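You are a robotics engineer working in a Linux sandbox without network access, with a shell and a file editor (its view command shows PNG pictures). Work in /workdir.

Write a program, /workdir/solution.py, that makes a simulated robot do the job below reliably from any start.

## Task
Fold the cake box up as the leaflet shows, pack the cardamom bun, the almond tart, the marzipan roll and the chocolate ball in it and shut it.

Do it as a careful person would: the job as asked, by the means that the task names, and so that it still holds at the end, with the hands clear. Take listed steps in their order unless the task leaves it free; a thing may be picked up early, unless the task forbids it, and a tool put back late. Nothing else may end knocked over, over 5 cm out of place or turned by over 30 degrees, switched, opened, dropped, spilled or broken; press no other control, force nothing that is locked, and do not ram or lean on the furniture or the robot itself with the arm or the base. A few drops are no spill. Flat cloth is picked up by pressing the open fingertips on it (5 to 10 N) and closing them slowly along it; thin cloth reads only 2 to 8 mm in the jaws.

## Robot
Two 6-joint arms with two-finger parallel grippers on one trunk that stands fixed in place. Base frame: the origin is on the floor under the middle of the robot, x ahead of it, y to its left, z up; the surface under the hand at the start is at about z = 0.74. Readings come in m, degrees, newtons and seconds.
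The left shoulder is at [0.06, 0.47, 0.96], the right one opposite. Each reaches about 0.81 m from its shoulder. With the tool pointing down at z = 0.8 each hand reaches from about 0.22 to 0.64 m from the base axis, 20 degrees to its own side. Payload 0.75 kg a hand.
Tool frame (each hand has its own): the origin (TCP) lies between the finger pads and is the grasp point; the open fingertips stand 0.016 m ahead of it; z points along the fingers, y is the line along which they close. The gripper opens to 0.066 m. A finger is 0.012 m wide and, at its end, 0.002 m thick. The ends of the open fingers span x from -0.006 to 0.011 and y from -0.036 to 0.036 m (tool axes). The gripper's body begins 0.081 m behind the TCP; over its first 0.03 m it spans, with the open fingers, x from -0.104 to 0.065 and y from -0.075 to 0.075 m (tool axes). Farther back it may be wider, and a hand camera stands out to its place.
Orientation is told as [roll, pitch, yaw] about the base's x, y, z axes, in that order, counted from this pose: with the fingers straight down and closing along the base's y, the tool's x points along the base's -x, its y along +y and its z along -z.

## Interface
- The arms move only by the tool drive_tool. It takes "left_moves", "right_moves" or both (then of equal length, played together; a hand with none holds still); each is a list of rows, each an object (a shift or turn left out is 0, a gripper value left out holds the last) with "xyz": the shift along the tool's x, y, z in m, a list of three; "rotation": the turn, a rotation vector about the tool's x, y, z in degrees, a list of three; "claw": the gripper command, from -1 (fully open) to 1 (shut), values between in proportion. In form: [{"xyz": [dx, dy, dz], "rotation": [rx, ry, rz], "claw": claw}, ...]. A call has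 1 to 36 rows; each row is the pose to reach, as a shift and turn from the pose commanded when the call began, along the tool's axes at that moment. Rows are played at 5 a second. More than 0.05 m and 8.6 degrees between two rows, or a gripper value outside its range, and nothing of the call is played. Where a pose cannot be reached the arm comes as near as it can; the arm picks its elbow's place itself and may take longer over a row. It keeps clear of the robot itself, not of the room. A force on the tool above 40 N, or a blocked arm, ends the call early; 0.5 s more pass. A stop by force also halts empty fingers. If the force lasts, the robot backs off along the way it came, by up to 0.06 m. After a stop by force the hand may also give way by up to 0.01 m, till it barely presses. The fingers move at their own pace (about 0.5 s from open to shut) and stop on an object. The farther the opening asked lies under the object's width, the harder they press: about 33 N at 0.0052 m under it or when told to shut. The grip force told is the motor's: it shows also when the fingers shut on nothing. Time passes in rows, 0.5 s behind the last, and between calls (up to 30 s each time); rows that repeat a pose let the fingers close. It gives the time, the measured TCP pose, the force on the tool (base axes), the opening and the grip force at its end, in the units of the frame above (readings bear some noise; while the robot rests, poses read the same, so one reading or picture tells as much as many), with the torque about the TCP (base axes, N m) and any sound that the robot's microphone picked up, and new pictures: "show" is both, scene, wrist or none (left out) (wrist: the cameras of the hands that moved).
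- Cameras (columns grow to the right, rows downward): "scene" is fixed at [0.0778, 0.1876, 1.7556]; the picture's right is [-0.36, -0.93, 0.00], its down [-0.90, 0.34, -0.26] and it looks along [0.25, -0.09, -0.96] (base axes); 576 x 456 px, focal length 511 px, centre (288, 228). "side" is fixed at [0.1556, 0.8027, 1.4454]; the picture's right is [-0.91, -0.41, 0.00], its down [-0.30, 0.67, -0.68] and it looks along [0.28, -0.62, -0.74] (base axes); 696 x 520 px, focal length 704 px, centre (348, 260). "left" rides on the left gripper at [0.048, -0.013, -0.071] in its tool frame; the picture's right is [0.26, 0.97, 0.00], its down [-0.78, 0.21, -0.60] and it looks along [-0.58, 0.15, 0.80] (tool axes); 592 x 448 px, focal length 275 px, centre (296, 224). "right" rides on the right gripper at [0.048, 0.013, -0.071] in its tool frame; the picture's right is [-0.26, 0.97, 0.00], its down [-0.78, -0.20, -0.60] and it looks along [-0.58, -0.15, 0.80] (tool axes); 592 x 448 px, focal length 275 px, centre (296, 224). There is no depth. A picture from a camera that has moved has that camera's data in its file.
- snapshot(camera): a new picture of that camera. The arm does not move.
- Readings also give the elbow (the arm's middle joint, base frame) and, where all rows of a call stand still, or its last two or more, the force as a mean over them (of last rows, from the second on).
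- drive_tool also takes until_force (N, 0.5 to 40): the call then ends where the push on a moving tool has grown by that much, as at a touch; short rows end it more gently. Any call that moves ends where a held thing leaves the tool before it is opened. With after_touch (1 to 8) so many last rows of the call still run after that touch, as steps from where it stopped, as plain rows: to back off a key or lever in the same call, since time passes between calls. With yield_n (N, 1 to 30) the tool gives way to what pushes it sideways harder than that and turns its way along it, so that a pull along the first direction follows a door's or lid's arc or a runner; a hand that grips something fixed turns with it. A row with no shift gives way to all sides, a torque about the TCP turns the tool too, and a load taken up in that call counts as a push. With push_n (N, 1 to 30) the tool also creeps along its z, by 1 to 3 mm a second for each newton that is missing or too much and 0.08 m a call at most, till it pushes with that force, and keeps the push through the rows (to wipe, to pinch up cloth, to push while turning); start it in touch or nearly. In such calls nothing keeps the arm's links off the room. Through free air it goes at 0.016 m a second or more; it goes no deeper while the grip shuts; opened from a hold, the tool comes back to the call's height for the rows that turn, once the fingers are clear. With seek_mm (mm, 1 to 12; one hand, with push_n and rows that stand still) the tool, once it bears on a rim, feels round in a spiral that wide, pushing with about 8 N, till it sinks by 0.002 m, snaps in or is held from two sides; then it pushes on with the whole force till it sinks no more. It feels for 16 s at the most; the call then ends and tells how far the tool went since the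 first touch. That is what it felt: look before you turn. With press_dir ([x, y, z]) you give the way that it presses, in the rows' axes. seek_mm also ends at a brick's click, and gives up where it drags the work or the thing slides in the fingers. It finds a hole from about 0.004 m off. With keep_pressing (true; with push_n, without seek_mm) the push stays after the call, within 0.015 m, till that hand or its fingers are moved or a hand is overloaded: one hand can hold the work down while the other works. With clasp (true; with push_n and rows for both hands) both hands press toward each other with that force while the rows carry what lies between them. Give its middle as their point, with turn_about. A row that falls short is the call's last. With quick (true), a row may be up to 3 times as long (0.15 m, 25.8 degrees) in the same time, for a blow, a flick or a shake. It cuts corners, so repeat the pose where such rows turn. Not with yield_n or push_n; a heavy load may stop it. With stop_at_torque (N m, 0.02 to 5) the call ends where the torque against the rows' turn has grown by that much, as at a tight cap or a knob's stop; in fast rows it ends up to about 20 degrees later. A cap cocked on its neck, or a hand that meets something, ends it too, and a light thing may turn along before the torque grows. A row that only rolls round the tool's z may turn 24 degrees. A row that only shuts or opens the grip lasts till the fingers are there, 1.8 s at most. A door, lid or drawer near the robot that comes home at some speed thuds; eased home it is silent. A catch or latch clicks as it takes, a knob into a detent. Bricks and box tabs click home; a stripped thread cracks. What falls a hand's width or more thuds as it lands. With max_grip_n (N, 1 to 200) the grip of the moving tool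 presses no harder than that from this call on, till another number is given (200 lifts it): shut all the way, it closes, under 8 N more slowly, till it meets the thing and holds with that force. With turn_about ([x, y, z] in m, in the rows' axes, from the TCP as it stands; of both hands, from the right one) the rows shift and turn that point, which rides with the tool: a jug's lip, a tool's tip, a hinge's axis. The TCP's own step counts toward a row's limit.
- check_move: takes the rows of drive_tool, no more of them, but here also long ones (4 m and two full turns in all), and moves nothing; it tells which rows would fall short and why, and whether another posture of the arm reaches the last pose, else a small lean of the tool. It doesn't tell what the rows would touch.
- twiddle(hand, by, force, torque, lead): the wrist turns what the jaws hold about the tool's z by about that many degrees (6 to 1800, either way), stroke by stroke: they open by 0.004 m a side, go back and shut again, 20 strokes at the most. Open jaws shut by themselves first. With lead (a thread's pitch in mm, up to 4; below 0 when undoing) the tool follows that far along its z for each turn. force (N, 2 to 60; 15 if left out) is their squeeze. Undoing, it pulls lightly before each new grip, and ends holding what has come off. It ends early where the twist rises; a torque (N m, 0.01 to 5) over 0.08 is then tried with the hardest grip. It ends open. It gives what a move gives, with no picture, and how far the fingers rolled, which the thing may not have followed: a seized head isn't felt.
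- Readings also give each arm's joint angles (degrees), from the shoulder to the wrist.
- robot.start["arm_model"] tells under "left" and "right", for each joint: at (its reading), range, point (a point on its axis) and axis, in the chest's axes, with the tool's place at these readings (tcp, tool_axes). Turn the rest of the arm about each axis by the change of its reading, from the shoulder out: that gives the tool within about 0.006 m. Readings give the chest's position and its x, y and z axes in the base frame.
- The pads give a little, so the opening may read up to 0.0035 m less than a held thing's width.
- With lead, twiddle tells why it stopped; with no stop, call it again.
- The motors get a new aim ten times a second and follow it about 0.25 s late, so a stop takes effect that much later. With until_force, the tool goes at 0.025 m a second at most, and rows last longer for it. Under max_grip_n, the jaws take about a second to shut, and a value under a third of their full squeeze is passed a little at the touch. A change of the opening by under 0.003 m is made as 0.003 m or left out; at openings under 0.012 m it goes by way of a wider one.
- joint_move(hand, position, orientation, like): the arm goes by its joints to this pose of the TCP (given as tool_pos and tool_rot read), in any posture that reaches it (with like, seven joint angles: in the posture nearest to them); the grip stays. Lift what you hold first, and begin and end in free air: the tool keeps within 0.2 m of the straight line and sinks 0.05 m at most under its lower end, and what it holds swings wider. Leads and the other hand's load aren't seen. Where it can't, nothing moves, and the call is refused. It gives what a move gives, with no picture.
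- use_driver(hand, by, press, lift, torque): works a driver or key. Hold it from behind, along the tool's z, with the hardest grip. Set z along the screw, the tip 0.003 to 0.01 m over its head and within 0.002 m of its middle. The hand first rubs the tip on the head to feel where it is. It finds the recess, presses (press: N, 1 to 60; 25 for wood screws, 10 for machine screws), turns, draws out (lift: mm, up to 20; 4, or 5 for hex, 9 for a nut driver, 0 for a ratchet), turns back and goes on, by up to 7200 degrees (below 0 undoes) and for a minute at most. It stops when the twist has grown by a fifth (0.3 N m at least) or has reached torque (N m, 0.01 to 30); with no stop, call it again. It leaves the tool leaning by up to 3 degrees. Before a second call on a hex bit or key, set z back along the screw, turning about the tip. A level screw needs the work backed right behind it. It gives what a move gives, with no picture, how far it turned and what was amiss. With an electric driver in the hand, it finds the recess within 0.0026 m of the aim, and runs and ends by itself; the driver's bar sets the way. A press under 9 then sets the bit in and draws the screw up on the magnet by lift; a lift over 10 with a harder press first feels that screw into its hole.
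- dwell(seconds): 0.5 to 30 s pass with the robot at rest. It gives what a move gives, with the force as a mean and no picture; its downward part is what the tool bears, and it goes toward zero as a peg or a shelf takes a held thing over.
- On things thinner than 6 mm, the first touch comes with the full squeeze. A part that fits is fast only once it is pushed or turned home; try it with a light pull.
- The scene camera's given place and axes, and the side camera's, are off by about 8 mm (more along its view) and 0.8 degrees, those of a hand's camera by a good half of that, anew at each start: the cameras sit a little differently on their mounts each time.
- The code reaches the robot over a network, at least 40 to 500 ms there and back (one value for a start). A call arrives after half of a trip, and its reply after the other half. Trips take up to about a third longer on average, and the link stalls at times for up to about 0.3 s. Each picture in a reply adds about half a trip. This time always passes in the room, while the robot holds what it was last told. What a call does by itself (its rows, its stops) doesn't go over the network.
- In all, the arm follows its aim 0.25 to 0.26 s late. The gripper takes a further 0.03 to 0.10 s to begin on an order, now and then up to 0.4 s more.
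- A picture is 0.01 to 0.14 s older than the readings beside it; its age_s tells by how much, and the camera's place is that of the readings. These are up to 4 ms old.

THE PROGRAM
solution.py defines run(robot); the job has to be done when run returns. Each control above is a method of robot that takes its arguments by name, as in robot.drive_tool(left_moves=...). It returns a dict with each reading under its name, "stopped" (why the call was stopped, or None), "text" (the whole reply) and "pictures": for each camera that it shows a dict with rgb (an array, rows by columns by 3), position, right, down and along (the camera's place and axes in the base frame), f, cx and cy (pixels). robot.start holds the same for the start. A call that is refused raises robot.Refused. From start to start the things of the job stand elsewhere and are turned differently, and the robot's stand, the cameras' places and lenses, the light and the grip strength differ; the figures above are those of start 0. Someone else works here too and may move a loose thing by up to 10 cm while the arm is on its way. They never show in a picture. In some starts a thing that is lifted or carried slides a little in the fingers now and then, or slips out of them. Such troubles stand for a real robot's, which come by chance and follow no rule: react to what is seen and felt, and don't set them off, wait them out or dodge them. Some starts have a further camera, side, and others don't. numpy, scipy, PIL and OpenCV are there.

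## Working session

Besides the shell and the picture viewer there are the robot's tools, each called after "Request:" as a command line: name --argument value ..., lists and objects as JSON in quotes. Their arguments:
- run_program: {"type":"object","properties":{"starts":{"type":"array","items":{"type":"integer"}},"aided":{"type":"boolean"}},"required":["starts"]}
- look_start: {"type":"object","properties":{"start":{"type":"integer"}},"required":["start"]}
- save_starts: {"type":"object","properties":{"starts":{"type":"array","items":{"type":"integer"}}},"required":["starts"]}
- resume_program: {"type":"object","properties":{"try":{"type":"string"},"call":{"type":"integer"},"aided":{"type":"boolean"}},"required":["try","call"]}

Start 0 reads:
time_s: 0.0
left_tool_pos: [0.3185, 0.1558, 1.0332]
left_tool_rot: [0.5, 0.3, -0.1]
left_ft_force: [-0.2, 1.2, -0.3]
left_ft_torque: [-0.04, 0.01, -0.03]
left_width: 0.0661
left_finger_force: 0.0
left_joint angles: [50.6, 9.6, 0.0, 82.8, 0.0, 88.1, 50.4]
left_elbow: [0.1289, 0.386, 1.246]
right_tool_pos: [0.3894, -0.1515, 0.9806]
right_tool_rot: [-0.5, 0.6, 0.0]
right_ft_force: [0.1, 0.6, 0.8]
right_ft_torque: [-0.01, -0.01, 0.02]
right_width: 0.0661
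right_finger_force: 0.1
right_joint angles: [44.0, 21.1, 0.0, 76.2, 0.1, 83.5, 43.9]
right_elbow: [0.1771, -0.3561, 1.2191]
chest position: [0.0001, -0.0001, 0.96]
chest axes: [[1.0, -0.0002, 0.0], [0.0002, 1.0, 0.0], [0.0, 0.0, 1.0]]
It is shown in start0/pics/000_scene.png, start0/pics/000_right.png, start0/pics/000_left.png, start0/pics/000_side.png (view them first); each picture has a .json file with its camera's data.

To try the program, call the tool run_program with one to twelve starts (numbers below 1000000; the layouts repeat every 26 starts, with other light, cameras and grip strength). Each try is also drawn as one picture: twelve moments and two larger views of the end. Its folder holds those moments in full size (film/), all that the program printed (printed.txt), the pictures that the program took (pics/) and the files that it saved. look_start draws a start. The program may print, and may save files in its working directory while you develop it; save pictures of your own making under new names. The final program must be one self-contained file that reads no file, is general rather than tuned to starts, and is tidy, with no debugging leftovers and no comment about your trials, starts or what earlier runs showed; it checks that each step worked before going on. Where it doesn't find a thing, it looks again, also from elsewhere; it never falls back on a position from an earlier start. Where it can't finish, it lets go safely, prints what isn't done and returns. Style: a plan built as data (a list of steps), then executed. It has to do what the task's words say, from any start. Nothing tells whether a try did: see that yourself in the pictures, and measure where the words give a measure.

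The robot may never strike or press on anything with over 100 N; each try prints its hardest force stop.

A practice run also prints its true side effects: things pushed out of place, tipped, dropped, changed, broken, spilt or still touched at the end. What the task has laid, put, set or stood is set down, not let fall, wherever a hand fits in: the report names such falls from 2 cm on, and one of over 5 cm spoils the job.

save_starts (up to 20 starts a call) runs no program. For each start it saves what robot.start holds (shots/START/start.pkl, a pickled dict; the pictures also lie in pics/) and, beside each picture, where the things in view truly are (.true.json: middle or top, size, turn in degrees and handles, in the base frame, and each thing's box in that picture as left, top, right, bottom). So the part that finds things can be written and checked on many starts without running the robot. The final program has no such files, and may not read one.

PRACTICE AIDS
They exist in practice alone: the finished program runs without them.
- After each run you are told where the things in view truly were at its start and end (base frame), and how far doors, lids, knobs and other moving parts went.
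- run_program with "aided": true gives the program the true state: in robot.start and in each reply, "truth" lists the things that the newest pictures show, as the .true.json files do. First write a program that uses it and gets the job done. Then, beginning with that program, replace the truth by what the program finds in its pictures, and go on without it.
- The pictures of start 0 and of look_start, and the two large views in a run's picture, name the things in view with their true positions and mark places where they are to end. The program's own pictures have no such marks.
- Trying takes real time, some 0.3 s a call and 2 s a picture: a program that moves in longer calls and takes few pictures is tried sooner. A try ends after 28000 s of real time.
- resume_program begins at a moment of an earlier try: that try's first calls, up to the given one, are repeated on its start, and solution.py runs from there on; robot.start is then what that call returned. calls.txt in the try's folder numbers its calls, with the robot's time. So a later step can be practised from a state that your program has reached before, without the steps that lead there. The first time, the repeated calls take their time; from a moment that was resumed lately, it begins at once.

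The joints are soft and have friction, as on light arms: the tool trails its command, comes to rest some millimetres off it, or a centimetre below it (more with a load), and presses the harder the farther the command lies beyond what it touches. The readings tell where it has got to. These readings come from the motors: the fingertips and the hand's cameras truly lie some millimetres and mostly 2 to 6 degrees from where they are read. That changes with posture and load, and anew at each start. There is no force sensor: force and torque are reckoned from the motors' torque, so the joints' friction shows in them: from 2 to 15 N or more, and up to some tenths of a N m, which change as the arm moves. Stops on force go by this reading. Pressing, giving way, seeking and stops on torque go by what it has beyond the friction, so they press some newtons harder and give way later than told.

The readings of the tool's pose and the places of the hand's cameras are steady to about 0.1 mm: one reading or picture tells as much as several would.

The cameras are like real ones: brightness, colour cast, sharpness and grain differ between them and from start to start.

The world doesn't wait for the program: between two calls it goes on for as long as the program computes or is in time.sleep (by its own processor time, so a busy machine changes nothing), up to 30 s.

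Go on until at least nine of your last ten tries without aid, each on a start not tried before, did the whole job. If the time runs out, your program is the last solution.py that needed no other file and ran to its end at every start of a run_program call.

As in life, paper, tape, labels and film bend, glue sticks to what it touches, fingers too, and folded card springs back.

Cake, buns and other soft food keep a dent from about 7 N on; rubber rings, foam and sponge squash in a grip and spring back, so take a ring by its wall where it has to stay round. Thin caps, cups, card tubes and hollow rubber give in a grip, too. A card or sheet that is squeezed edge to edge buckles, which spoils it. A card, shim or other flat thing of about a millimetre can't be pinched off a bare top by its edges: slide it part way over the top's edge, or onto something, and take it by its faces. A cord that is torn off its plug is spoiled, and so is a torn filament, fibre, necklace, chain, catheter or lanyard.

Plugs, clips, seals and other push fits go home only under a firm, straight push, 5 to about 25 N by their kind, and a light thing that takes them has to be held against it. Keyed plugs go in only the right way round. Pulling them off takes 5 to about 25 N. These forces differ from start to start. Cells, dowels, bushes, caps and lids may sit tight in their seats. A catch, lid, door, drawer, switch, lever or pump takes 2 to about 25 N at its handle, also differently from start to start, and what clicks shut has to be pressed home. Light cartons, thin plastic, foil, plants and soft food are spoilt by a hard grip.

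```bash
cd /workdir; ls -laR . | head -60; cat start0/pics/*.json; nproc; free -g; python3 -V
```

```text
.:
total 16
drwxr-xr-x  4 agent agent 4096 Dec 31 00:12 .
drwxr-xr-x 22 root  root  4096 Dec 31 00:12 ..
drwxr-xr-x  2 agent agent 4096 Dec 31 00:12 pics
drwxr-xr-x  3 agent agent 4096 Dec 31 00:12 start0

./pics:
total 8
drwxr-xr-x 2 agent agent 4096 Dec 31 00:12 .
drwxr-xr-x 4 agent agent 4096 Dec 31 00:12 ..

./start0:
total 12
drwxr-xr-x 3 agent agent 4096 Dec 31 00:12 .
drwxr-xr-x 4 agent agent 4096 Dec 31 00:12 ..
drwxr-xr-x 2 agent agent 4096 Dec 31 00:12 pics

./start0/pics:
total 1704
drwxr-xr-x 2 agent agent   4096 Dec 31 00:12 .
drwxr-xr-x 3 agent agent   4096 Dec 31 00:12 ..
-rw-r--r-- 1 agent agent    194 Jan  1  1970 000_left.json
-rw-r--r-- 1 agent agent 440497 Jan  1  1970 000_left.png
-rw-r--r-- 1 agent agent    200 Jan  1  1970 000_right.json
-rw-r--r-- 1 agent agent 396778 Jan  1  1970 000_right.png
-rw-r--r-- 1 agent agent    199 Jan  1  1970 000_scene.json
-rw-r--r-- 1 agent agent 357734 Jan  1  1970 000_scene.png
-rw-r--r-- 1 agent agent    199 Jan  1  1970 000_side.json
-rw-r--r-- 1 agent agent 516770 Jan  1  1970 000_side.png
{"position": [0.2702, 0.143, 1.1039], "right": [-0.2548, 0.967, 0.0082], "down": [0.779, 0.2001, 0.5943], "along": [0.573, 0.1578, -0.8043], "f": 274.7, "cx": 296.0, "cy": 224.0, "age_s": 0.024}{"position": [0.3425, -0.139, 1.0517], "right": [0.2549, 0.9669, -0.0128], "down": [0.7817, -0.1983, 0.5913], "along": [0.5692, -0.1607, -0.8064], "f": 274.7, "cx": 296.0, "cy": 224.0, "age_s": 0.041}{"position": [0.0778, 0.1876, 1.7556], "right": [-0.3559, -0.9345, 0.0], "down": [-0.9015, 0.3433, -0.2637], "along": [0.2464, -0.0938, -0.9646], "f": 510.8, "cx": 288.0, "cy": 228.0, "age_s": 0.052}{"position": [0.1556, 0.8027, 1.4454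], "right": [-0.9135, -0.4069, 0.0], "down": [-0.2997, 0.6729, -0.6763], "along": [0.2752, -0.6178, -0.7366], "f": 703.8, "cx": 348.0, "cy": 260.0, "age_s": 0.021}2
               total        used        free      shared  buff/cache   available
Mem:               3           0           3           0           0           3
Swap:              0           0           0
Python 3.13.15
```

View /workdir/start0/pics/000_scene.png

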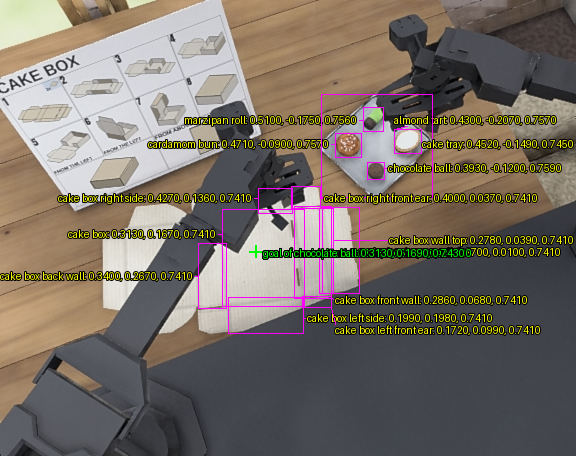

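View /workdir/start0/pics/000_side.png

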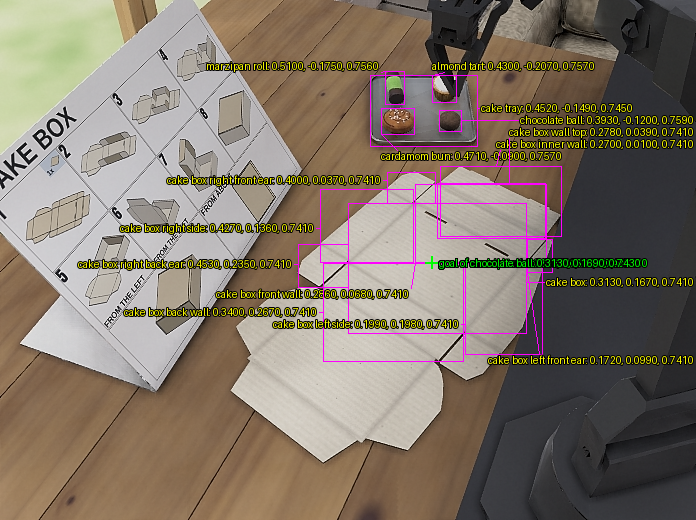

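View /workdir/start0/pics/000_left.png

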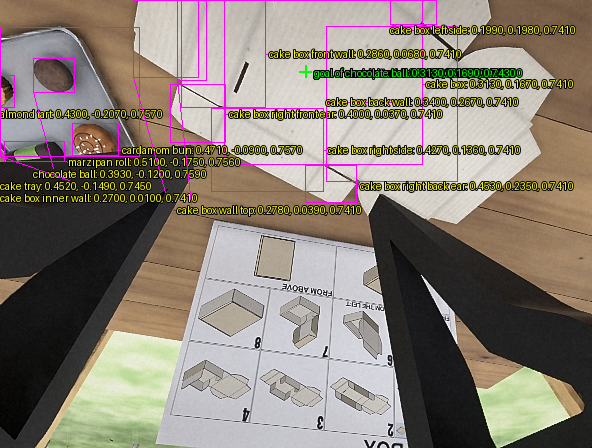

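View /workdir/start0/pics/000_right.png

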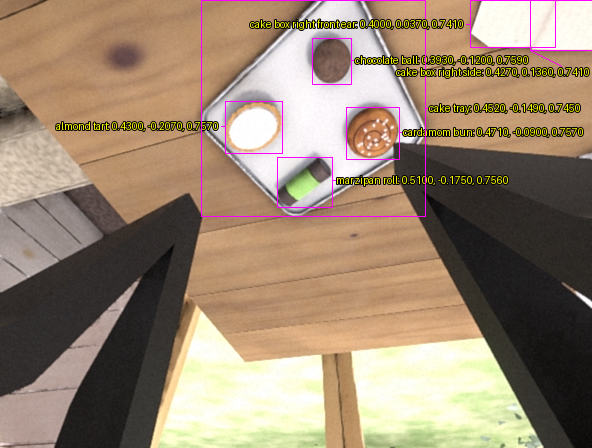

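Request:
save_starts --starts '[0,1,2,3,4,5,6,7,8,9,10,11,12]'

```text
shots/0: start.pkl, pics/000_scene.true.json, pics/000_right.true.json, pics/000_left.true.json, pics/000_side.true.json
shots/1: start.pkl, pics/000_scene.true.json, pics/000_right.true.json, pics/000_left.true.json, pics/000_side.true.json
shots/2: start.pkl, pics/000_scene.true.json, pics/000_right.true.json, pics/000_left.true.json, pics/000_side.true.json
shots/3: start.pkl, pics/000_scene.true.json, pics/000_right.true.json, pics/000_left.true.json, pics/000_side.true.json
shots/4: start.pkl, pics/000_scene.true.json, pics/000_right.true.json, pics/000_left.true.json, pics/000_side.true.json
shots/5: start.pkl, pics/000_scene.true.json, pics/000_right.true.json, pics/000_left.true.json, pics/000_side.true.json
shots/6: start.pkl, pics/000_scene.true.json, pics/000_right.true.json, pics/000_left.true.json, pics/000_side.true.json
shots/7: start.pkl, pics/000_scene.true.json, pics/000_right.true.json, pics/000_left.true.json, pics/000_side.true.json
shots/8: start.pkl, pics/000_scene.true.json, pics/000_right.true.json, pics/000_left.true.json, pics/000_side.true.json
shots/9: start.pkl, pics/000_scene.true.json, pics/000_right.true.json, pics/000_left.true.json, pics/000_side.true.json
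shots/10: start.pkl, pics/000_scene.true.json, pics/000_right.true.json, pics/000_left.true.json, pics/000_side.true.json
shots/11: start.pkl, pics/000_scene.true.json, pics/000_right.true.json, pics/000_left.true.json, pics/000_side.true.json
shots/12: start.pkl, pics/000_scene.true.json, pics/000_right.true.json, pics/000_left.true.json, pics/000_side.true.json
```

```bash
cd /workdir; ls -la shots/0 shots/0/pics; cat shots/0/pics/000_scene.true.json; echo; cat shots/0/pics/000_side.true.json | head -c 1500; python3 -c "
import pickle
d=pickle.load(open('shots/0/start.pkl','rb'))
for k,v in d.items():
    if k=='pictures':
        for c,p in v.items(): print(c,{a:(b if a!='rgb' else b.shape) for a,b in p.items()})
    else: print(k,repr(v))
"; pip list 2>/dev/null
```

```text
shots/0:
total 3404
drwxr-xr-x  3 agent agent    4096 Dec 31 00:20 .
drwxr-xr-x 15 agent agent    4096 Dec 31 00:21 ..
drwxr-xr-x  2 agent agent    4096 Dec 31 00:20 pics
-rw-r--r--  1 agent agent 3470021 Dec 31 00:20 start.pkl

shots/0/pics:
total 1692
drwxr-xr-x 2 agent agent   4096 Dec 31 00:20 .
drwxr-xr-x 3 agent agent   4096 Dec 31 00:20 ..
-rw-r--r-- 1 agent agent    194 Jan  1  1970 000_left.json
-rw-r--r-- 1 agent agent 430943 Jan  1  1970 000_left.png
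-rw-r--r-- 1 agent agent   3155 Jan  1  1970 000_left.true.json
-rw-r--r-- 1 agent agent    200 Jan  1  1970 000_right.json
-rw-r--r-- 1 agent agent 407718 Jan  1  1970 000_right.png
-rw-r--r-- 1 agent agent   2972 Jan  1  1970 000_right.true.json
-rw-r--r-- 1 agent agent    199 Jan  1  1970 000_scene.json
-rw-r--r-- 1 agent agent 341328 Jan  1  1970 000_scene.png
-rw-r--r-- 1 agent agent   3184 Jan  1  1970 000_scene.true.json
-rw-r--r-- 1 agent agent    199 Jan  1  1970 000_side.json
-rw-r--r-- 1 agent agent 500184 Jan  1  1970 000_side.png
-rw-r--r-- 1 agent agent   3211 Jan  1  1970 000_side.true.json
{"time_s": 0.0, "things": [{"name": "cake box", "centre": [0.313, 0.167, 0.741], "size": [0.183, 0.153, 0.003], "yaw": -15.0, "tilt": 0, "foot_top_z": [0.74, 0.743], "box": [222, 209, 304, 306]}, {"name": "cardamom bun", "centre": [0.471, -0.09, 0.757], "size": [0.054, 0.054, 0.026], "yaw": -157.0, "tilt": 0, "foot_top_z": [0.744, 0.77], "box": [335, 133, 361, 157]}, {"name": "cake box inside", "top": [0.313, 0.169, 0.743], "size": [0.156, 0.116], "yaw": -15.0}, {"name": "almond tart", "centre": [0.43, -0.207, 0.757], "size": [0.063, 0.045, 0.026], "yaw": -73.0, "tilt": 0, "foot_top_z": [0.744, 0.769], "box": [394, 129, 421, 153]}, {"name": "marzipan roll", "centre": [0.51, -0.175, 0.756], "size": [0.068, 0.026, 0.023], "yaw": -62.0, "tilt": 2, "foot_top_z": [0.744, 0.768], "box": [363, 107, 383, 131]}, {"name": "chocolate ball", "centre": [0.393, -0.12, 0.759], "size": [0.035, 0.035, 0.03], "yaw": -157.0, "tilt": 0, "foot_top_z": [0.744, 0.773], "box": [367, 162, 384, 179]}, {"name": "cake tray", "centre": [0.452, -0.149, 0.745], "size": [0.17, 0.19, 0.01], "yaw": -157.0, "tilt": 0, "foot_top_z": [0.74, 0.75], "box": [321, 94, 432, 197]}, {"name": "cake box right front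 ear", "centre": [0.4, 0.037, 0.741], "handles": [[0.39, 0.017, 0.741]], "moves": "turns", "axis": [-0.97, 0.26, 0.0], "pivot": [0.408, 0.066, 0.741], "now": -0.0, "shut_open": [90.0, 0.0], "box": [291, 186, 320, 208]}, {"name": "cake box front wall", "centre": [0.286, 0.068, 0.741], "moves": "turns", "axis": [-0.97, 0.26, 0.0], "pivot": [0.293, 0.093, 0.741], "now": -0.0, "shut_open": [90.0, 0.0], "box": [294, 206, 331, 298]}, {"name": "cake box inner wall", "centre": [0.27, 0.01, 0.741], "handles": [[0.265, -0.007, 0.741]], "moves": "turns", "axis": [-0.97, 0.26, 0.0], "pivot": [0.277, 0.036, 0.741], "now": -0.0, "shut_open": [90.0, 0.0], "box": [322, 207, 359, 293]}, {"name": "cake box right side", "centre": [0.427, 0.136, 0.741], "moves": "turns", "axis": [-0.26, -0.97, 0.0], "pivot": [0.401, 0.143, 0.741], "now": -0.0, "shut_open": [90.0, 0.0], "box": [258, 188, 292, 213]}, {"name": "cake box back wall", "centre": [0.34, 0.267, 0.741], "moves": "turns", "axis": [0.97, -0.26, 0.0], "pivot": [0.333, 0.241, 0.741], "now": -0.0, "shut_open": [90.0, 0.0], "box": [198, 243, 226, 308]}, {"name": "cake box wall top", "centre": [0.278, 0.039, 0.741], "moves": "turns", "axis": [-0.97, 0.26, 0.0], "pivot": [0.279, 0.042, 0.741], "now": -0.0, "shut_open": [90.0, 0.0], "box": [319, 208, 333, 293]}, {"name": "cake box left side", "centre": [0.199, 0.198, 0.741], "moves": "turns", "axis": [0.26, 0.97, 0.0], "pivot": [0.224, 0.191, 0.741], "now": -0.0, "shut_open": [90.0, 0.0], "box": [228, 297, 303, 333]}, {"name": "cake box left front ear", "centre": [0.172, 0.099, 0.741], "handles": [[0.176, 0.075, 0.741]], "moves": "turns", "axis": [-0.97, 0.26, 0.0], "pivot": [0.179, 0.128, 0.741], "now": -0.0, "shut_open": [90.0, 0.0], "box": [302, 296, 331, 307]}, {"name": "cake box right back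 ear", "centre": [0.453, 0.235, 0.741], "handles": [[0.455, 0.258, 0.741]], "moves": "turns", "axis": [0.97, -0.26, 0.0], "pivot": [0.446, 0.207, 0.741], "now": 0.0, "shut_open": [90.0, 0.0]}]}
{"time_s": 0.0, "things": [{"name": "cake box", "centre": [0.313, 0.167, 0.741], "size": [0.183, 0.153, 0.003], "yaw": -15.0, "tilt": 0, "foot_top_z": [0.74, 0.743], "box": [348, 203, 526, 333]}, {"name": "cardamom bun", "centre": [0.471, -0.09, 0.757], "size": [0.054, 0.054, 0.026], "yaw": -157.0, "tilt": 0, "foot_top_z": [0.744, 0.77], "box": [381, 108, 414, 134]}, {"name": "cake box inside", "top": [0.313, 0.169, 0.743], "size": [0.156, 0.116], "yaw": -15.0}, {"name": "almond tart", "centre": [0.43, -0.207, 0.757], "size": [0.063, 0.045, 0.026], "yaw": -73.0, "tilt": 0, "foot_top_z": [0.744, 0.769], "box": [432, 75, 456, 102]}, {"name": "marzipan roll", "centre": [0.51, -0.175, 0.756], "size": [0.068, 0.026, 0.023], "yaw": -62.0, "tilt": 2, "foot_top_z": [0.744, 0.768], "box": [385, 71, 404, 104]}, {"name": "chocolate ball", "centre": [0.393, -0.12, 0.759], "size": [0.035, 0.035, 0.03], "yaw": -157.0, "tilt": 0, "foot_top_z": [0.744, 0.773], "box": [439, 110, 461, 131]}, {"name": "cake tray", "centre": [0.452, -0.149, 0.745], "size": [0.17, 0.19, 0.01], "yaw": -157.0, "tilt": 0, "foot_top_z": [0.74, 0.75], "box": [370, 75, 477, 146]}, {"name": "cake box right front ear", "centre": [0.4, 0.037, 0.741], "handles": [[0.39, 0.017, 0.741]], "moves": "turns", "axis": [-0.97, 0.26, 0.0], "pivot": [0.408, 0.066, 0.741], "now": -0.0, "shut_open": [90.0, 0.0], "box": [387, 172, 435, 203]}, {"name": "cake box front wall", "centre": [0.286, 0.068, 0.741], "moves": "turns", "axis": [-0stopped None
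text 'time_s: 0.0\nleft_tool_pos: [0.3185, 0.1558, 1.0332]\nleft_tool_rot: [0.5, 0.3, -0.1]\nleft_ft_force: [-0.2, 1.2, -0.3]\nleft_ft_torque: [-0.04, 0.01, -0.03]\nleft_width: 0.0661\nleft_finger_force: 0.0\nleft_joint angles: [50.6, 9.6, 0.0, 82.8, 0.0, 88.1, 50.4]\nleft_elbow: [0.1289, 0.386, 1.246]\nright_tool_pos: [0.3894, -0.1515, 0.9806]\nright_tool_rot: [-0.5, 0.6, 0.0]\nright_ft_force: [0.1, 0.6, 0.8]\nright_ft_torque: [-0.01, -0.01, 0.02]\nright_width: 0.0661\nright_finger_force: 0.1\nright_joint angles: [44.0, 21.1, 0.0, 76.2, 0.1, 83.5, 43.9]\nright_elbow: [0.1771, -0.3561, 1.2191]\nchest position: [0.0001, -0.0001, 0.96]\nchest axes: [[1.0, -0.0002, 0.0], [0.0002, 1.0, 0.0], [0.0, 0.0, 1.0]]'
time_s 0.0
left_tool_pos [0.3185, 0.1558, 1.0332]
left_tool_rot [0.5, 0.3, -0.1]
left_ft_force [-0.2, 1.2, -0.3]
left_ft_torque [-0.04, 0.01, -0.03]
left_width 0.0661
left_finger_force 0.0
left_joint angles [50.6, 9.6, 0.0, 82.8, 0.0, 88.1, 50.4]
left_elbow [0.1289, 0.386, 1.246]
right_tool_pos [0.3894, -0.1515, 0.9806]
right_tool_rot [-0.5, 0.6, 0.0]
right_ft_force [0.1, 0.6, 0.8]
right_ft_torque [-0.01, -0.01, 0.02]
right_width 0.0661
right_finger_force 0.1
right_joint angles [44.0, 21.1, 0.0, 76.2, 0.1, 83.5, 43.9]
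right_elbow [0.1771, -0.3561, 1.2191]
chest position [0.0001, -0.0001, 0.96]
chest axes [[1.0, -0.0002, 0.0], [0.0002, 1.0, 0.0], [0.0, 0.0, 1.0]]
scene {'position': array([0.0778, 0.1876, 1.7556]), 'right': array([-0.3559, -0.9345,  0.    ]), 'down': array([-0.9015,  0.3433, -0.2637]), 'along': array([ 0.2464, -0.0938, -0.9646]), 'f': 510.8, 'cx': 288.0, 'cy': 228.0, 'age_s': 0.052, 'rgb': (456, 576, 3)}
right {'position': array([ 0.3425, -0.139 ,  1.0517]), 'right': array([ 0.2549,  0.9669, -0.0128]), 'down': array([ 0.7817, -0.1983,  0.5913]), 'along': array([ 0.5692, -0.1607, -0.8064]), 'f': 274.7, 'cx': 296.0, 'cy': 224.0, 'age_s': 0.041, 'rgb': (448, 592, 3)}
left {'position': array([0.2702, 0.143 , 1.1039]), 'right': array([-0.2548,  0.967 ,  0.0082]), 'down': array([0.779 , 0.2001, 0.5943]), 'along': array([ 0.573 ,  0.1578, -0.8043]), 'f': 274.7, 'cx': 296.0, 'cy': 224.0, 'age_s': 0.024, 'rgb': (448, 592, 3)}
side {'position': array([0.1556, 0.8027, 1.4454]), 'right': array([-0.9135, -0.4069,  0.    ]), 'down': array([-0.2997,  0.6729, -0.6763]), 'along': array([ 0.2752, -0.6178, -0.7366]), 'f': 703.8, 'cx': 348.0, 'cy': 260.0, 'age_s': 0.021, 'rgb': (520, 696, 3)}
arm_model {'left': {'at': [50.56, 9.64, 0.0, 82.82, -0.03, 88.13, 50.43], 'range': [[-175.0, 175.0], [-104.0, 70.0], [0.0, 0.0], [2.0, 178.0], [-175.0, 175.0], [-105.0, 126.0], [-175.0, 175.0]], 'point': [[0.06, 0.47, -0.048], [0.06, 0.47, 0.0], [0.06, 0.47, 0.0], [0.1292, 0.3858, 0.2858], [0.2562, 0.2315, 0.2772], [0.3196, 0.1544, 0.2729], [0.319, 0.1553, 0.1681]], 'axis': [[0.0, 0.0, -1.0], [0.7723, 0.6352, 0.0], [0.0, 0.0, 0.0], [0.7723, 0.6352, 0.0], [-0.6347, 0.7716, 0.0431], [0.7723, 0.6352, 0.0005], [0.0063, -0.0084, 0.9999]], 'slides': [False, False, False, False, False, False, False], 'tcp':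 [0.3184, 0.1561, 0.0731], 'tool_axes': [[-1.0, 0.0015, 0.0055], [0.0016, 1.0, 0.0084], [-0.0055, 0.0084, -1.0]]}, 'right': {'at': [44.01, 21.08, 0.0, 76.24, 0.05, 83.52, 43.91], 'range': [[-175.0, 175.0], [-104.0, 70.0], [0.0, 0.0], [2.0, 178.0], [-175.0, 175.0], [-105.0, 126.0], [-175.0, 175.0]], 'point': [[0.06, -0.47, -0.0481], [0.06, -0.47, 0.0], [0.06, -0.47, 0.0], [0.1776, -0.3564, 0.2585], [0.3202, -0.2186, 0.233], [0.3916, -0.1497, 0.2203], [0.3904, -0.1507, 0.1156]], 'axis': [[0.0, 0.0, 1.0], [-0.6948, 0.7192, 0.0], [0.0, 0.0, 0.0], [-0.6948, 0.7192, 0.0], [0.7133, 0.6892, -0.1274], [-0.6947, 0.7193, 0.0009], [-0.0111, -0.0095, -0.9999]], 'slides': [False, False, False, False, False, False, False], 'tcp': [0.3894, -0.1516, 0.0206], 'tool_axes': [[-0.9999, -0.0008, 0.0103], [-0.0009, 1.0, -0.0094], [-0.0103, -0.0095, -0.9999]]}}
```

Request:
save_starts --starts '[13,14,15,16,17,18,19,20,21,22,23,24,25]'

```text
shots/13: start.pkl, pics/000_scene.true.json, pics/000_right.true.json, pics/000_left.true.json, pics/000_side.true.json
shots/14: start.pkl, pics/000_scene.true.json, pics/000_right.true.json, pics/000_left.true.json, pics/000_side.true.json
shots/15: start.pkl, pics/000_scene.true.json, pics/000_right.true.json, pics/000_left.true.json, pics/000_side.true.json
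shots/16: start.pkl, pics/000_scene.true.json, pics/000_right.true.json, pics/000_left.true.json, pics/000_side.true.json
shots/17: start.pkl, pics/000_scene.true.json, pics/000_right.true.json, pics/000_left.true.json, pics/000_side.true.json
shots/18: start.pkl, pics/000_scene.true.json, pics/000_right.true.json, pics/000_left.true.json, pics/000_side.true.json
shots/19: start.pkl, pics/000_scene.true.json, pics/000_right.true.json, pics/000_left.true.json, pics/000_side.true.json
shots/20: start.pkl, pics/000_scene.true.json, pics/000_right.true.json, pics/000_left.true.json, pics/000_side.true.json
shots/21: start.pkl, pics/000_scene.true.json, pics/000_right.true.json, pics/000_left.true.json, pics/000_side.true.json
shots/22: start.pkl, pics/000_scene.true.json, pics/000_right.true.json, pics/000_left.true.json, pics/000_side.true.json
shots/23: start.pkl, pics/000_scene.true.json, pics/000_right.true.json, pics/000_left.true.json, pics/000_side.true.json
shots/24: start.pkl, pics/000_scene.true.json, pics/000_right.true.json, pics/000_left.true.json, pics/000_side.true.json
shots/25: start.pkl, pics/000_scene.true.json, pics/000_right.true.json, pics/000_left.true.json, pics/000_side.true.json
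```

```bash
cd /workdir; python3 -c "
import numpy, scipy, cv2, PIL; print(numpy.__version__, scipy.__version__, cv2.__version__, PIL.__version__)
import importlib
for m in ['matplotlib','mujoco','skimage','sklearn','torch','numba']:
    try: importlib.import_module(m); print(m,'ok')
    except Exception as e: print(m,'no')
"; which gcc g++ cc; mkdir -p v; python3 -c "
from PIL import Image
im=Image.open('shots/0/pics/000_side.png'); im.crop((0,0,330,400)).resize((1320,1600),Image.LANCZOS).save('v/a.png')
im=Image.open('shots/0/pics/000_side.png'); im.crop((220,150,580,480)).resize((1440,1320),Image.LANCZOS).save('v/b.png')
"
```

```text
2.3.5 1.16.1 4.12.0 12.3.0
matplotlib no
mujoco ok
skimage no
sklearn no
torch no
numba nowhich: no gcc in (/usr/local/sbin:/usr/local/bin:/usr/sbin:/usr/bin:/sbin:/bin)
which: no g++ in (/usr/local/sbin:/usr/local/bin:/usr/sbin:/usr/bin:/sbin:/bin)
which: no cc in (/usr/local/sbin:/usr/local/bin:/usr/sbin:/usr/bin:/sbin:/bin)
```

View /workdir/v/a.png

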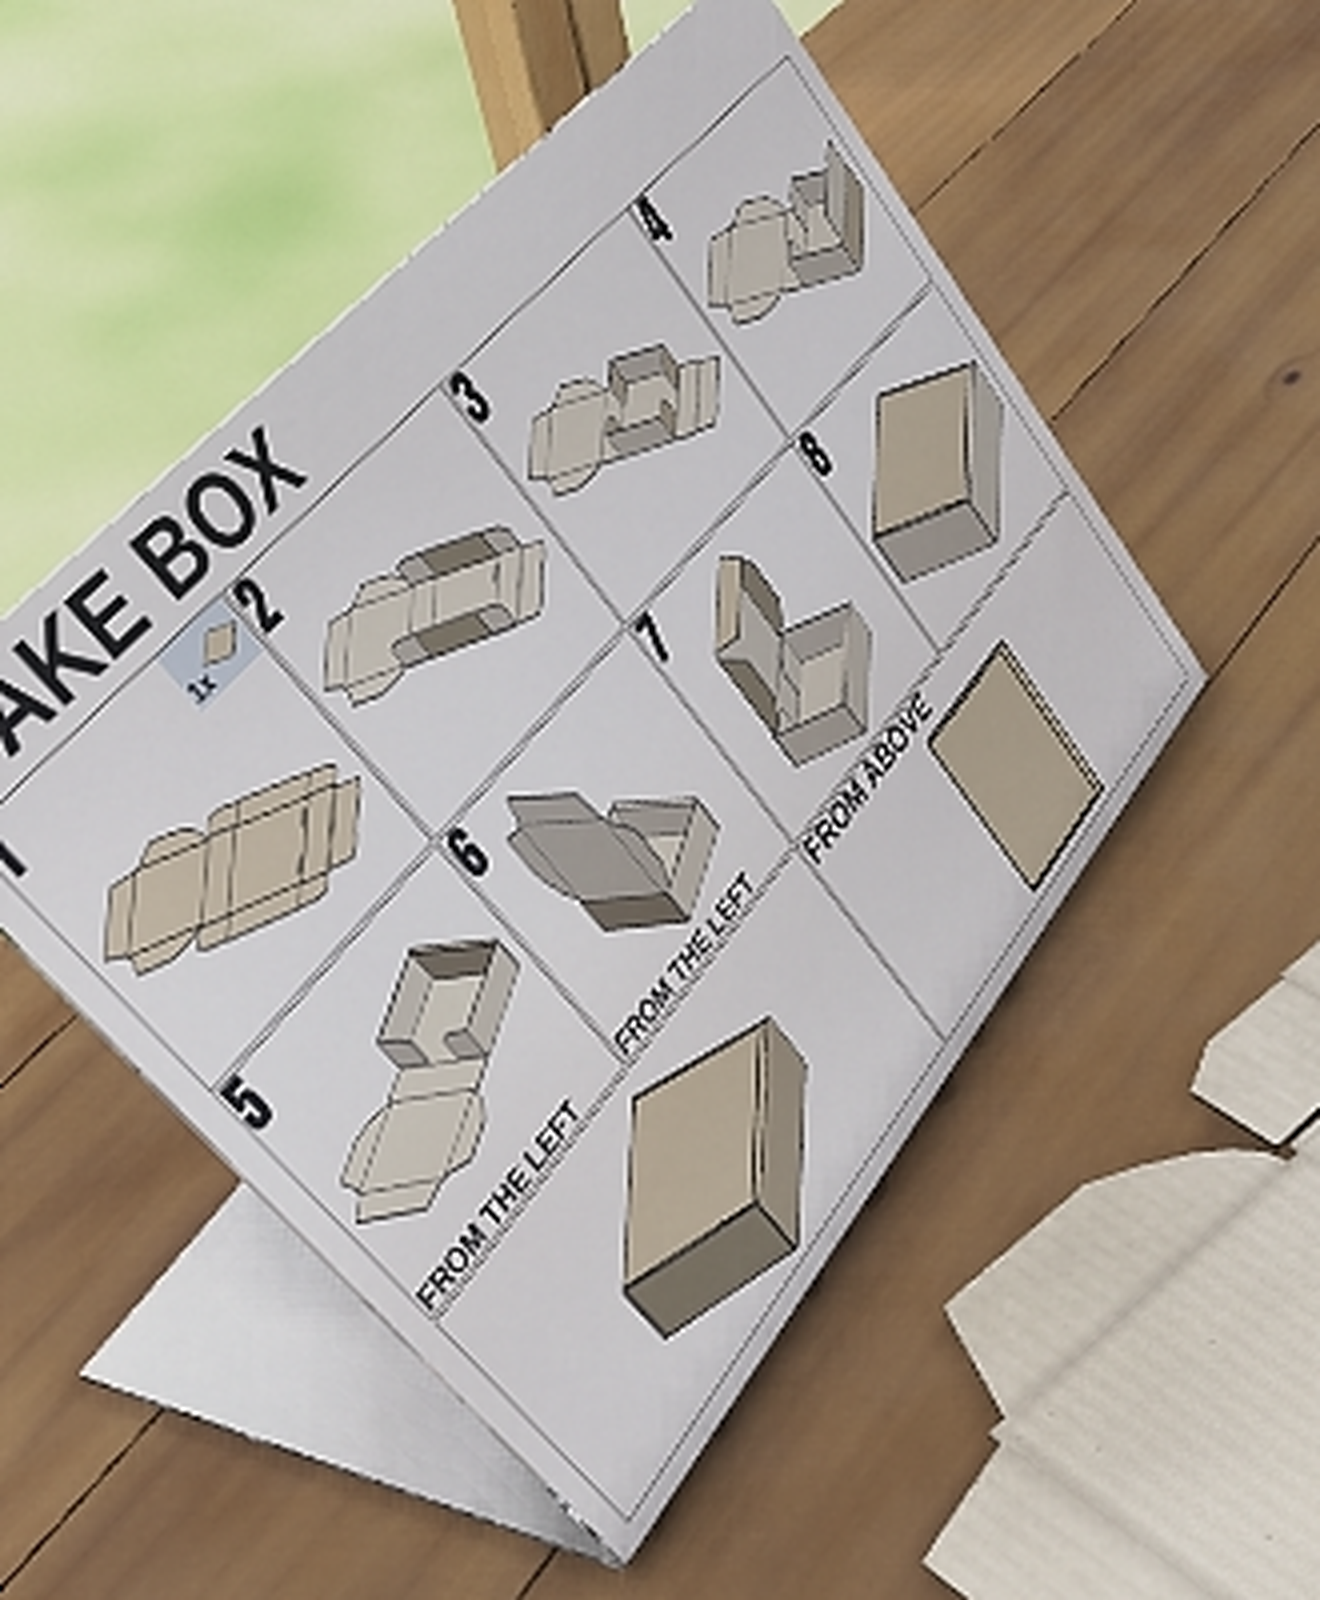

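View /workdir/v/b.png

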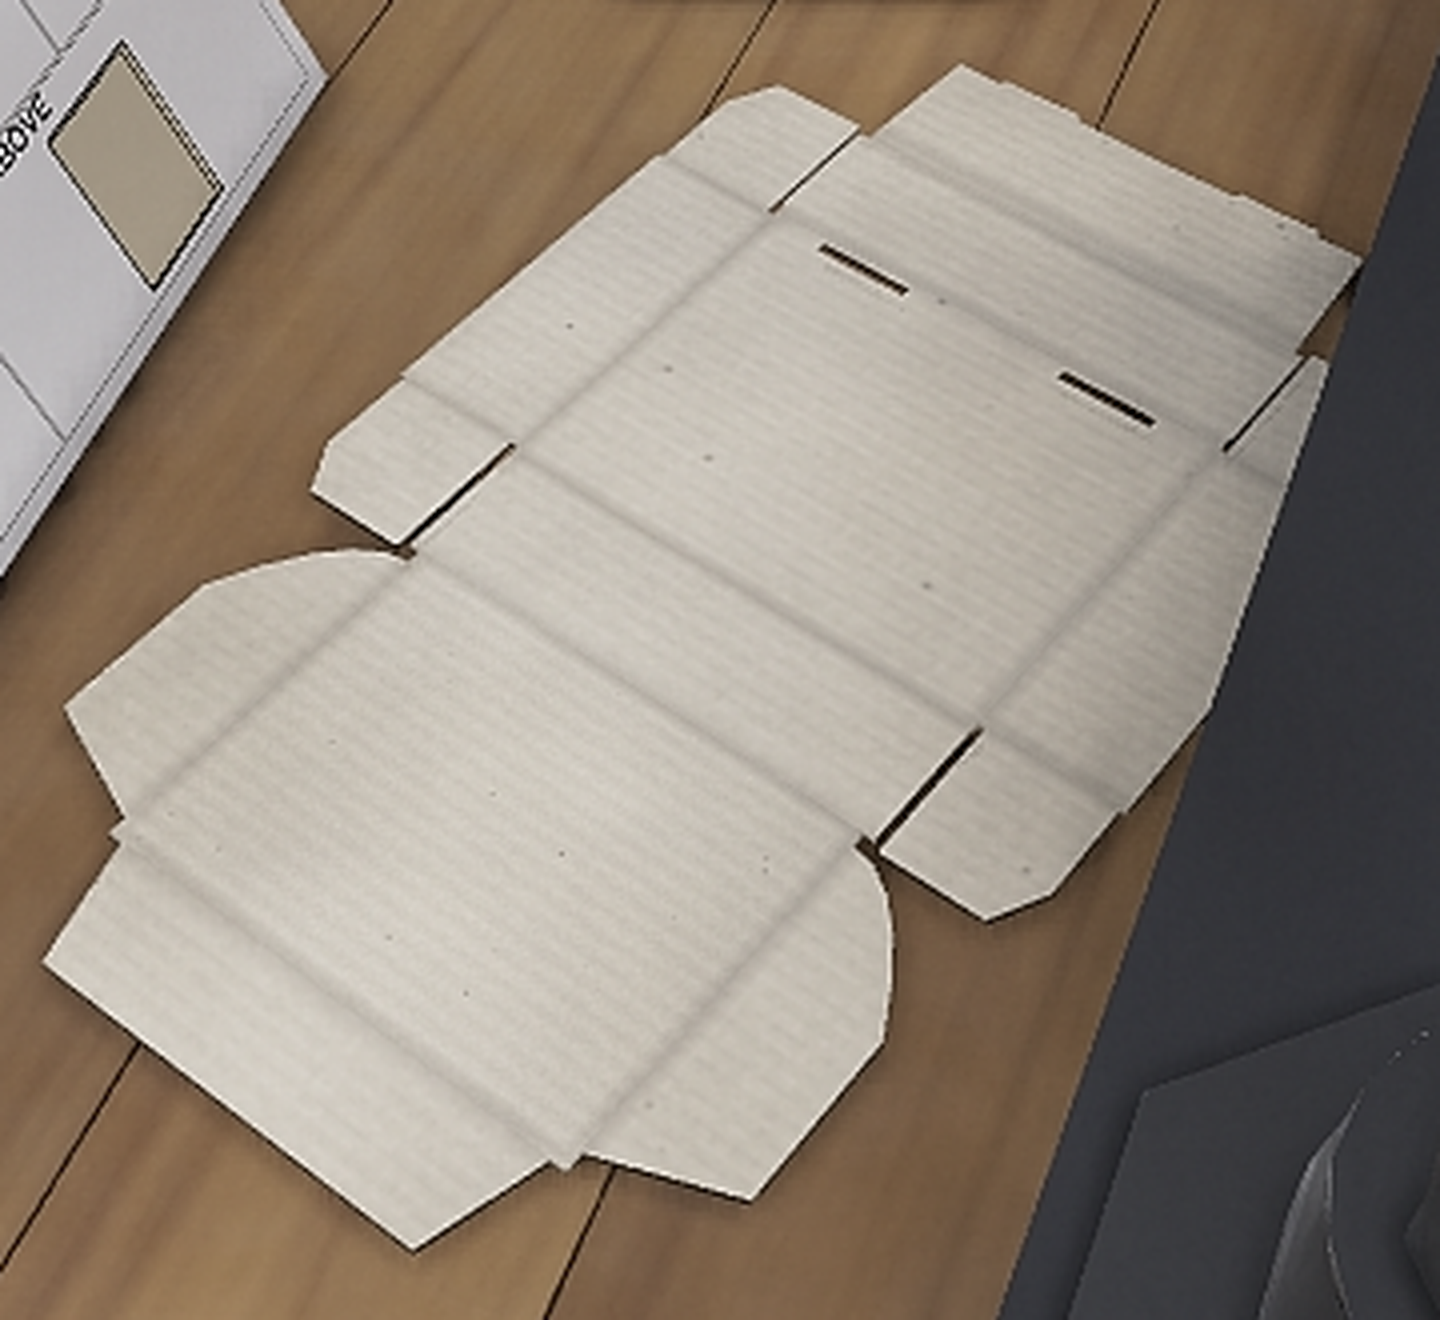

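```bash
cd /workdir; python3 -c "
from PIL import Image, ImageDraw
import json,pickle
W,H=384,304
for k in range(2):
    M=Image.new('RGB',(W*4,H*4))
    for i in range(13):
        s=k*13+i
        im=Image.open(f'shots/{s}/pics/000_scene.png').convert('RGB').resize((W,H),Image.LANCZOS)
        ImageDraw.Draw(im).text((3,3),str(s),fill=(255,0,0))
        M.paste(im,((i%4)*W,(i//4)*H))
    M.save(f'v/m{k}.png')
for s in range(26):
    T={}
    for c in ['scene','side','left','right']:
        for t in json.load(open(f'shots/{s}/pics/000_{c}.true.json'))['things']: T[t['name']]=t
    d=pickle.load(open(f'shots/{s}/start.pkl','rb'))
    b=T['cake box']; t=T['cake tray']
    print(s,b['centre'],b['size'],b['yaw'],'tray',t['centre'],t['yaw'],'cam',d['pictures']['scene']['position'],d['pictures']['scene']['f'],d['pictures']['scene']['rgb'].shape, len(T))
"
```

```text
0 [0.313, 0.167, 0.741] [0.183, 0.153, 0.003] -15.0 tray [0.452, -0.149, 0.745] -157.0 cam [0.0778 0.1876 1.7556] 510.8 (456, 576, 3) 16
1 [0.36, 0.041, 0.741] [0.183, 0.153, 0.003] 7.0 tray [0.455, -0.321, 0.745] -13.0 cam [ 0.0054 -0.0676  1.7232] 542.3 (456, 576, 3) 16
2 [0.364, 0.149, 0.741] [0.183, 0.153, 0.003] -4.0 tray [0.459, -0.251, 0.745] -89.0 cam [0.0695 0.05   1.7796] 519.6 (456, 576, 3) 16
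3 [0.373, 0.099, 0.741] [0.183, 0.153, 0.003] -2.0 tray [0.46, -0.217, 0.745] -41.0 cam [0.4963 0.0063 1.7626] 538.0 (456, 576, 3) 16
4 [0.289, 0.186, 0.741] [0.183, 0.153, 0.003] 15.0 tray [0.444, -0.19, 0.745] 22.0 cam [ 0.8349 -0.4354  1.4494] 514.3 (456, 576, 3) 16
5 [0.344, 0.155, 0.741] [0.183, 0.153, 0.003] 11.0 tray [0.428, -0.162, 0.745] -127.0 cam [0.2148 0.1502 1.7913] 547.8 (456, 576, 3) 16Traceback (most recent call last):
  File "<string>", line 18, in <module>
    b=T['cake box']; t=T['cake tray']
                       ~^^^^^^^^^^^^^
KeyError: 'cake tray'
```

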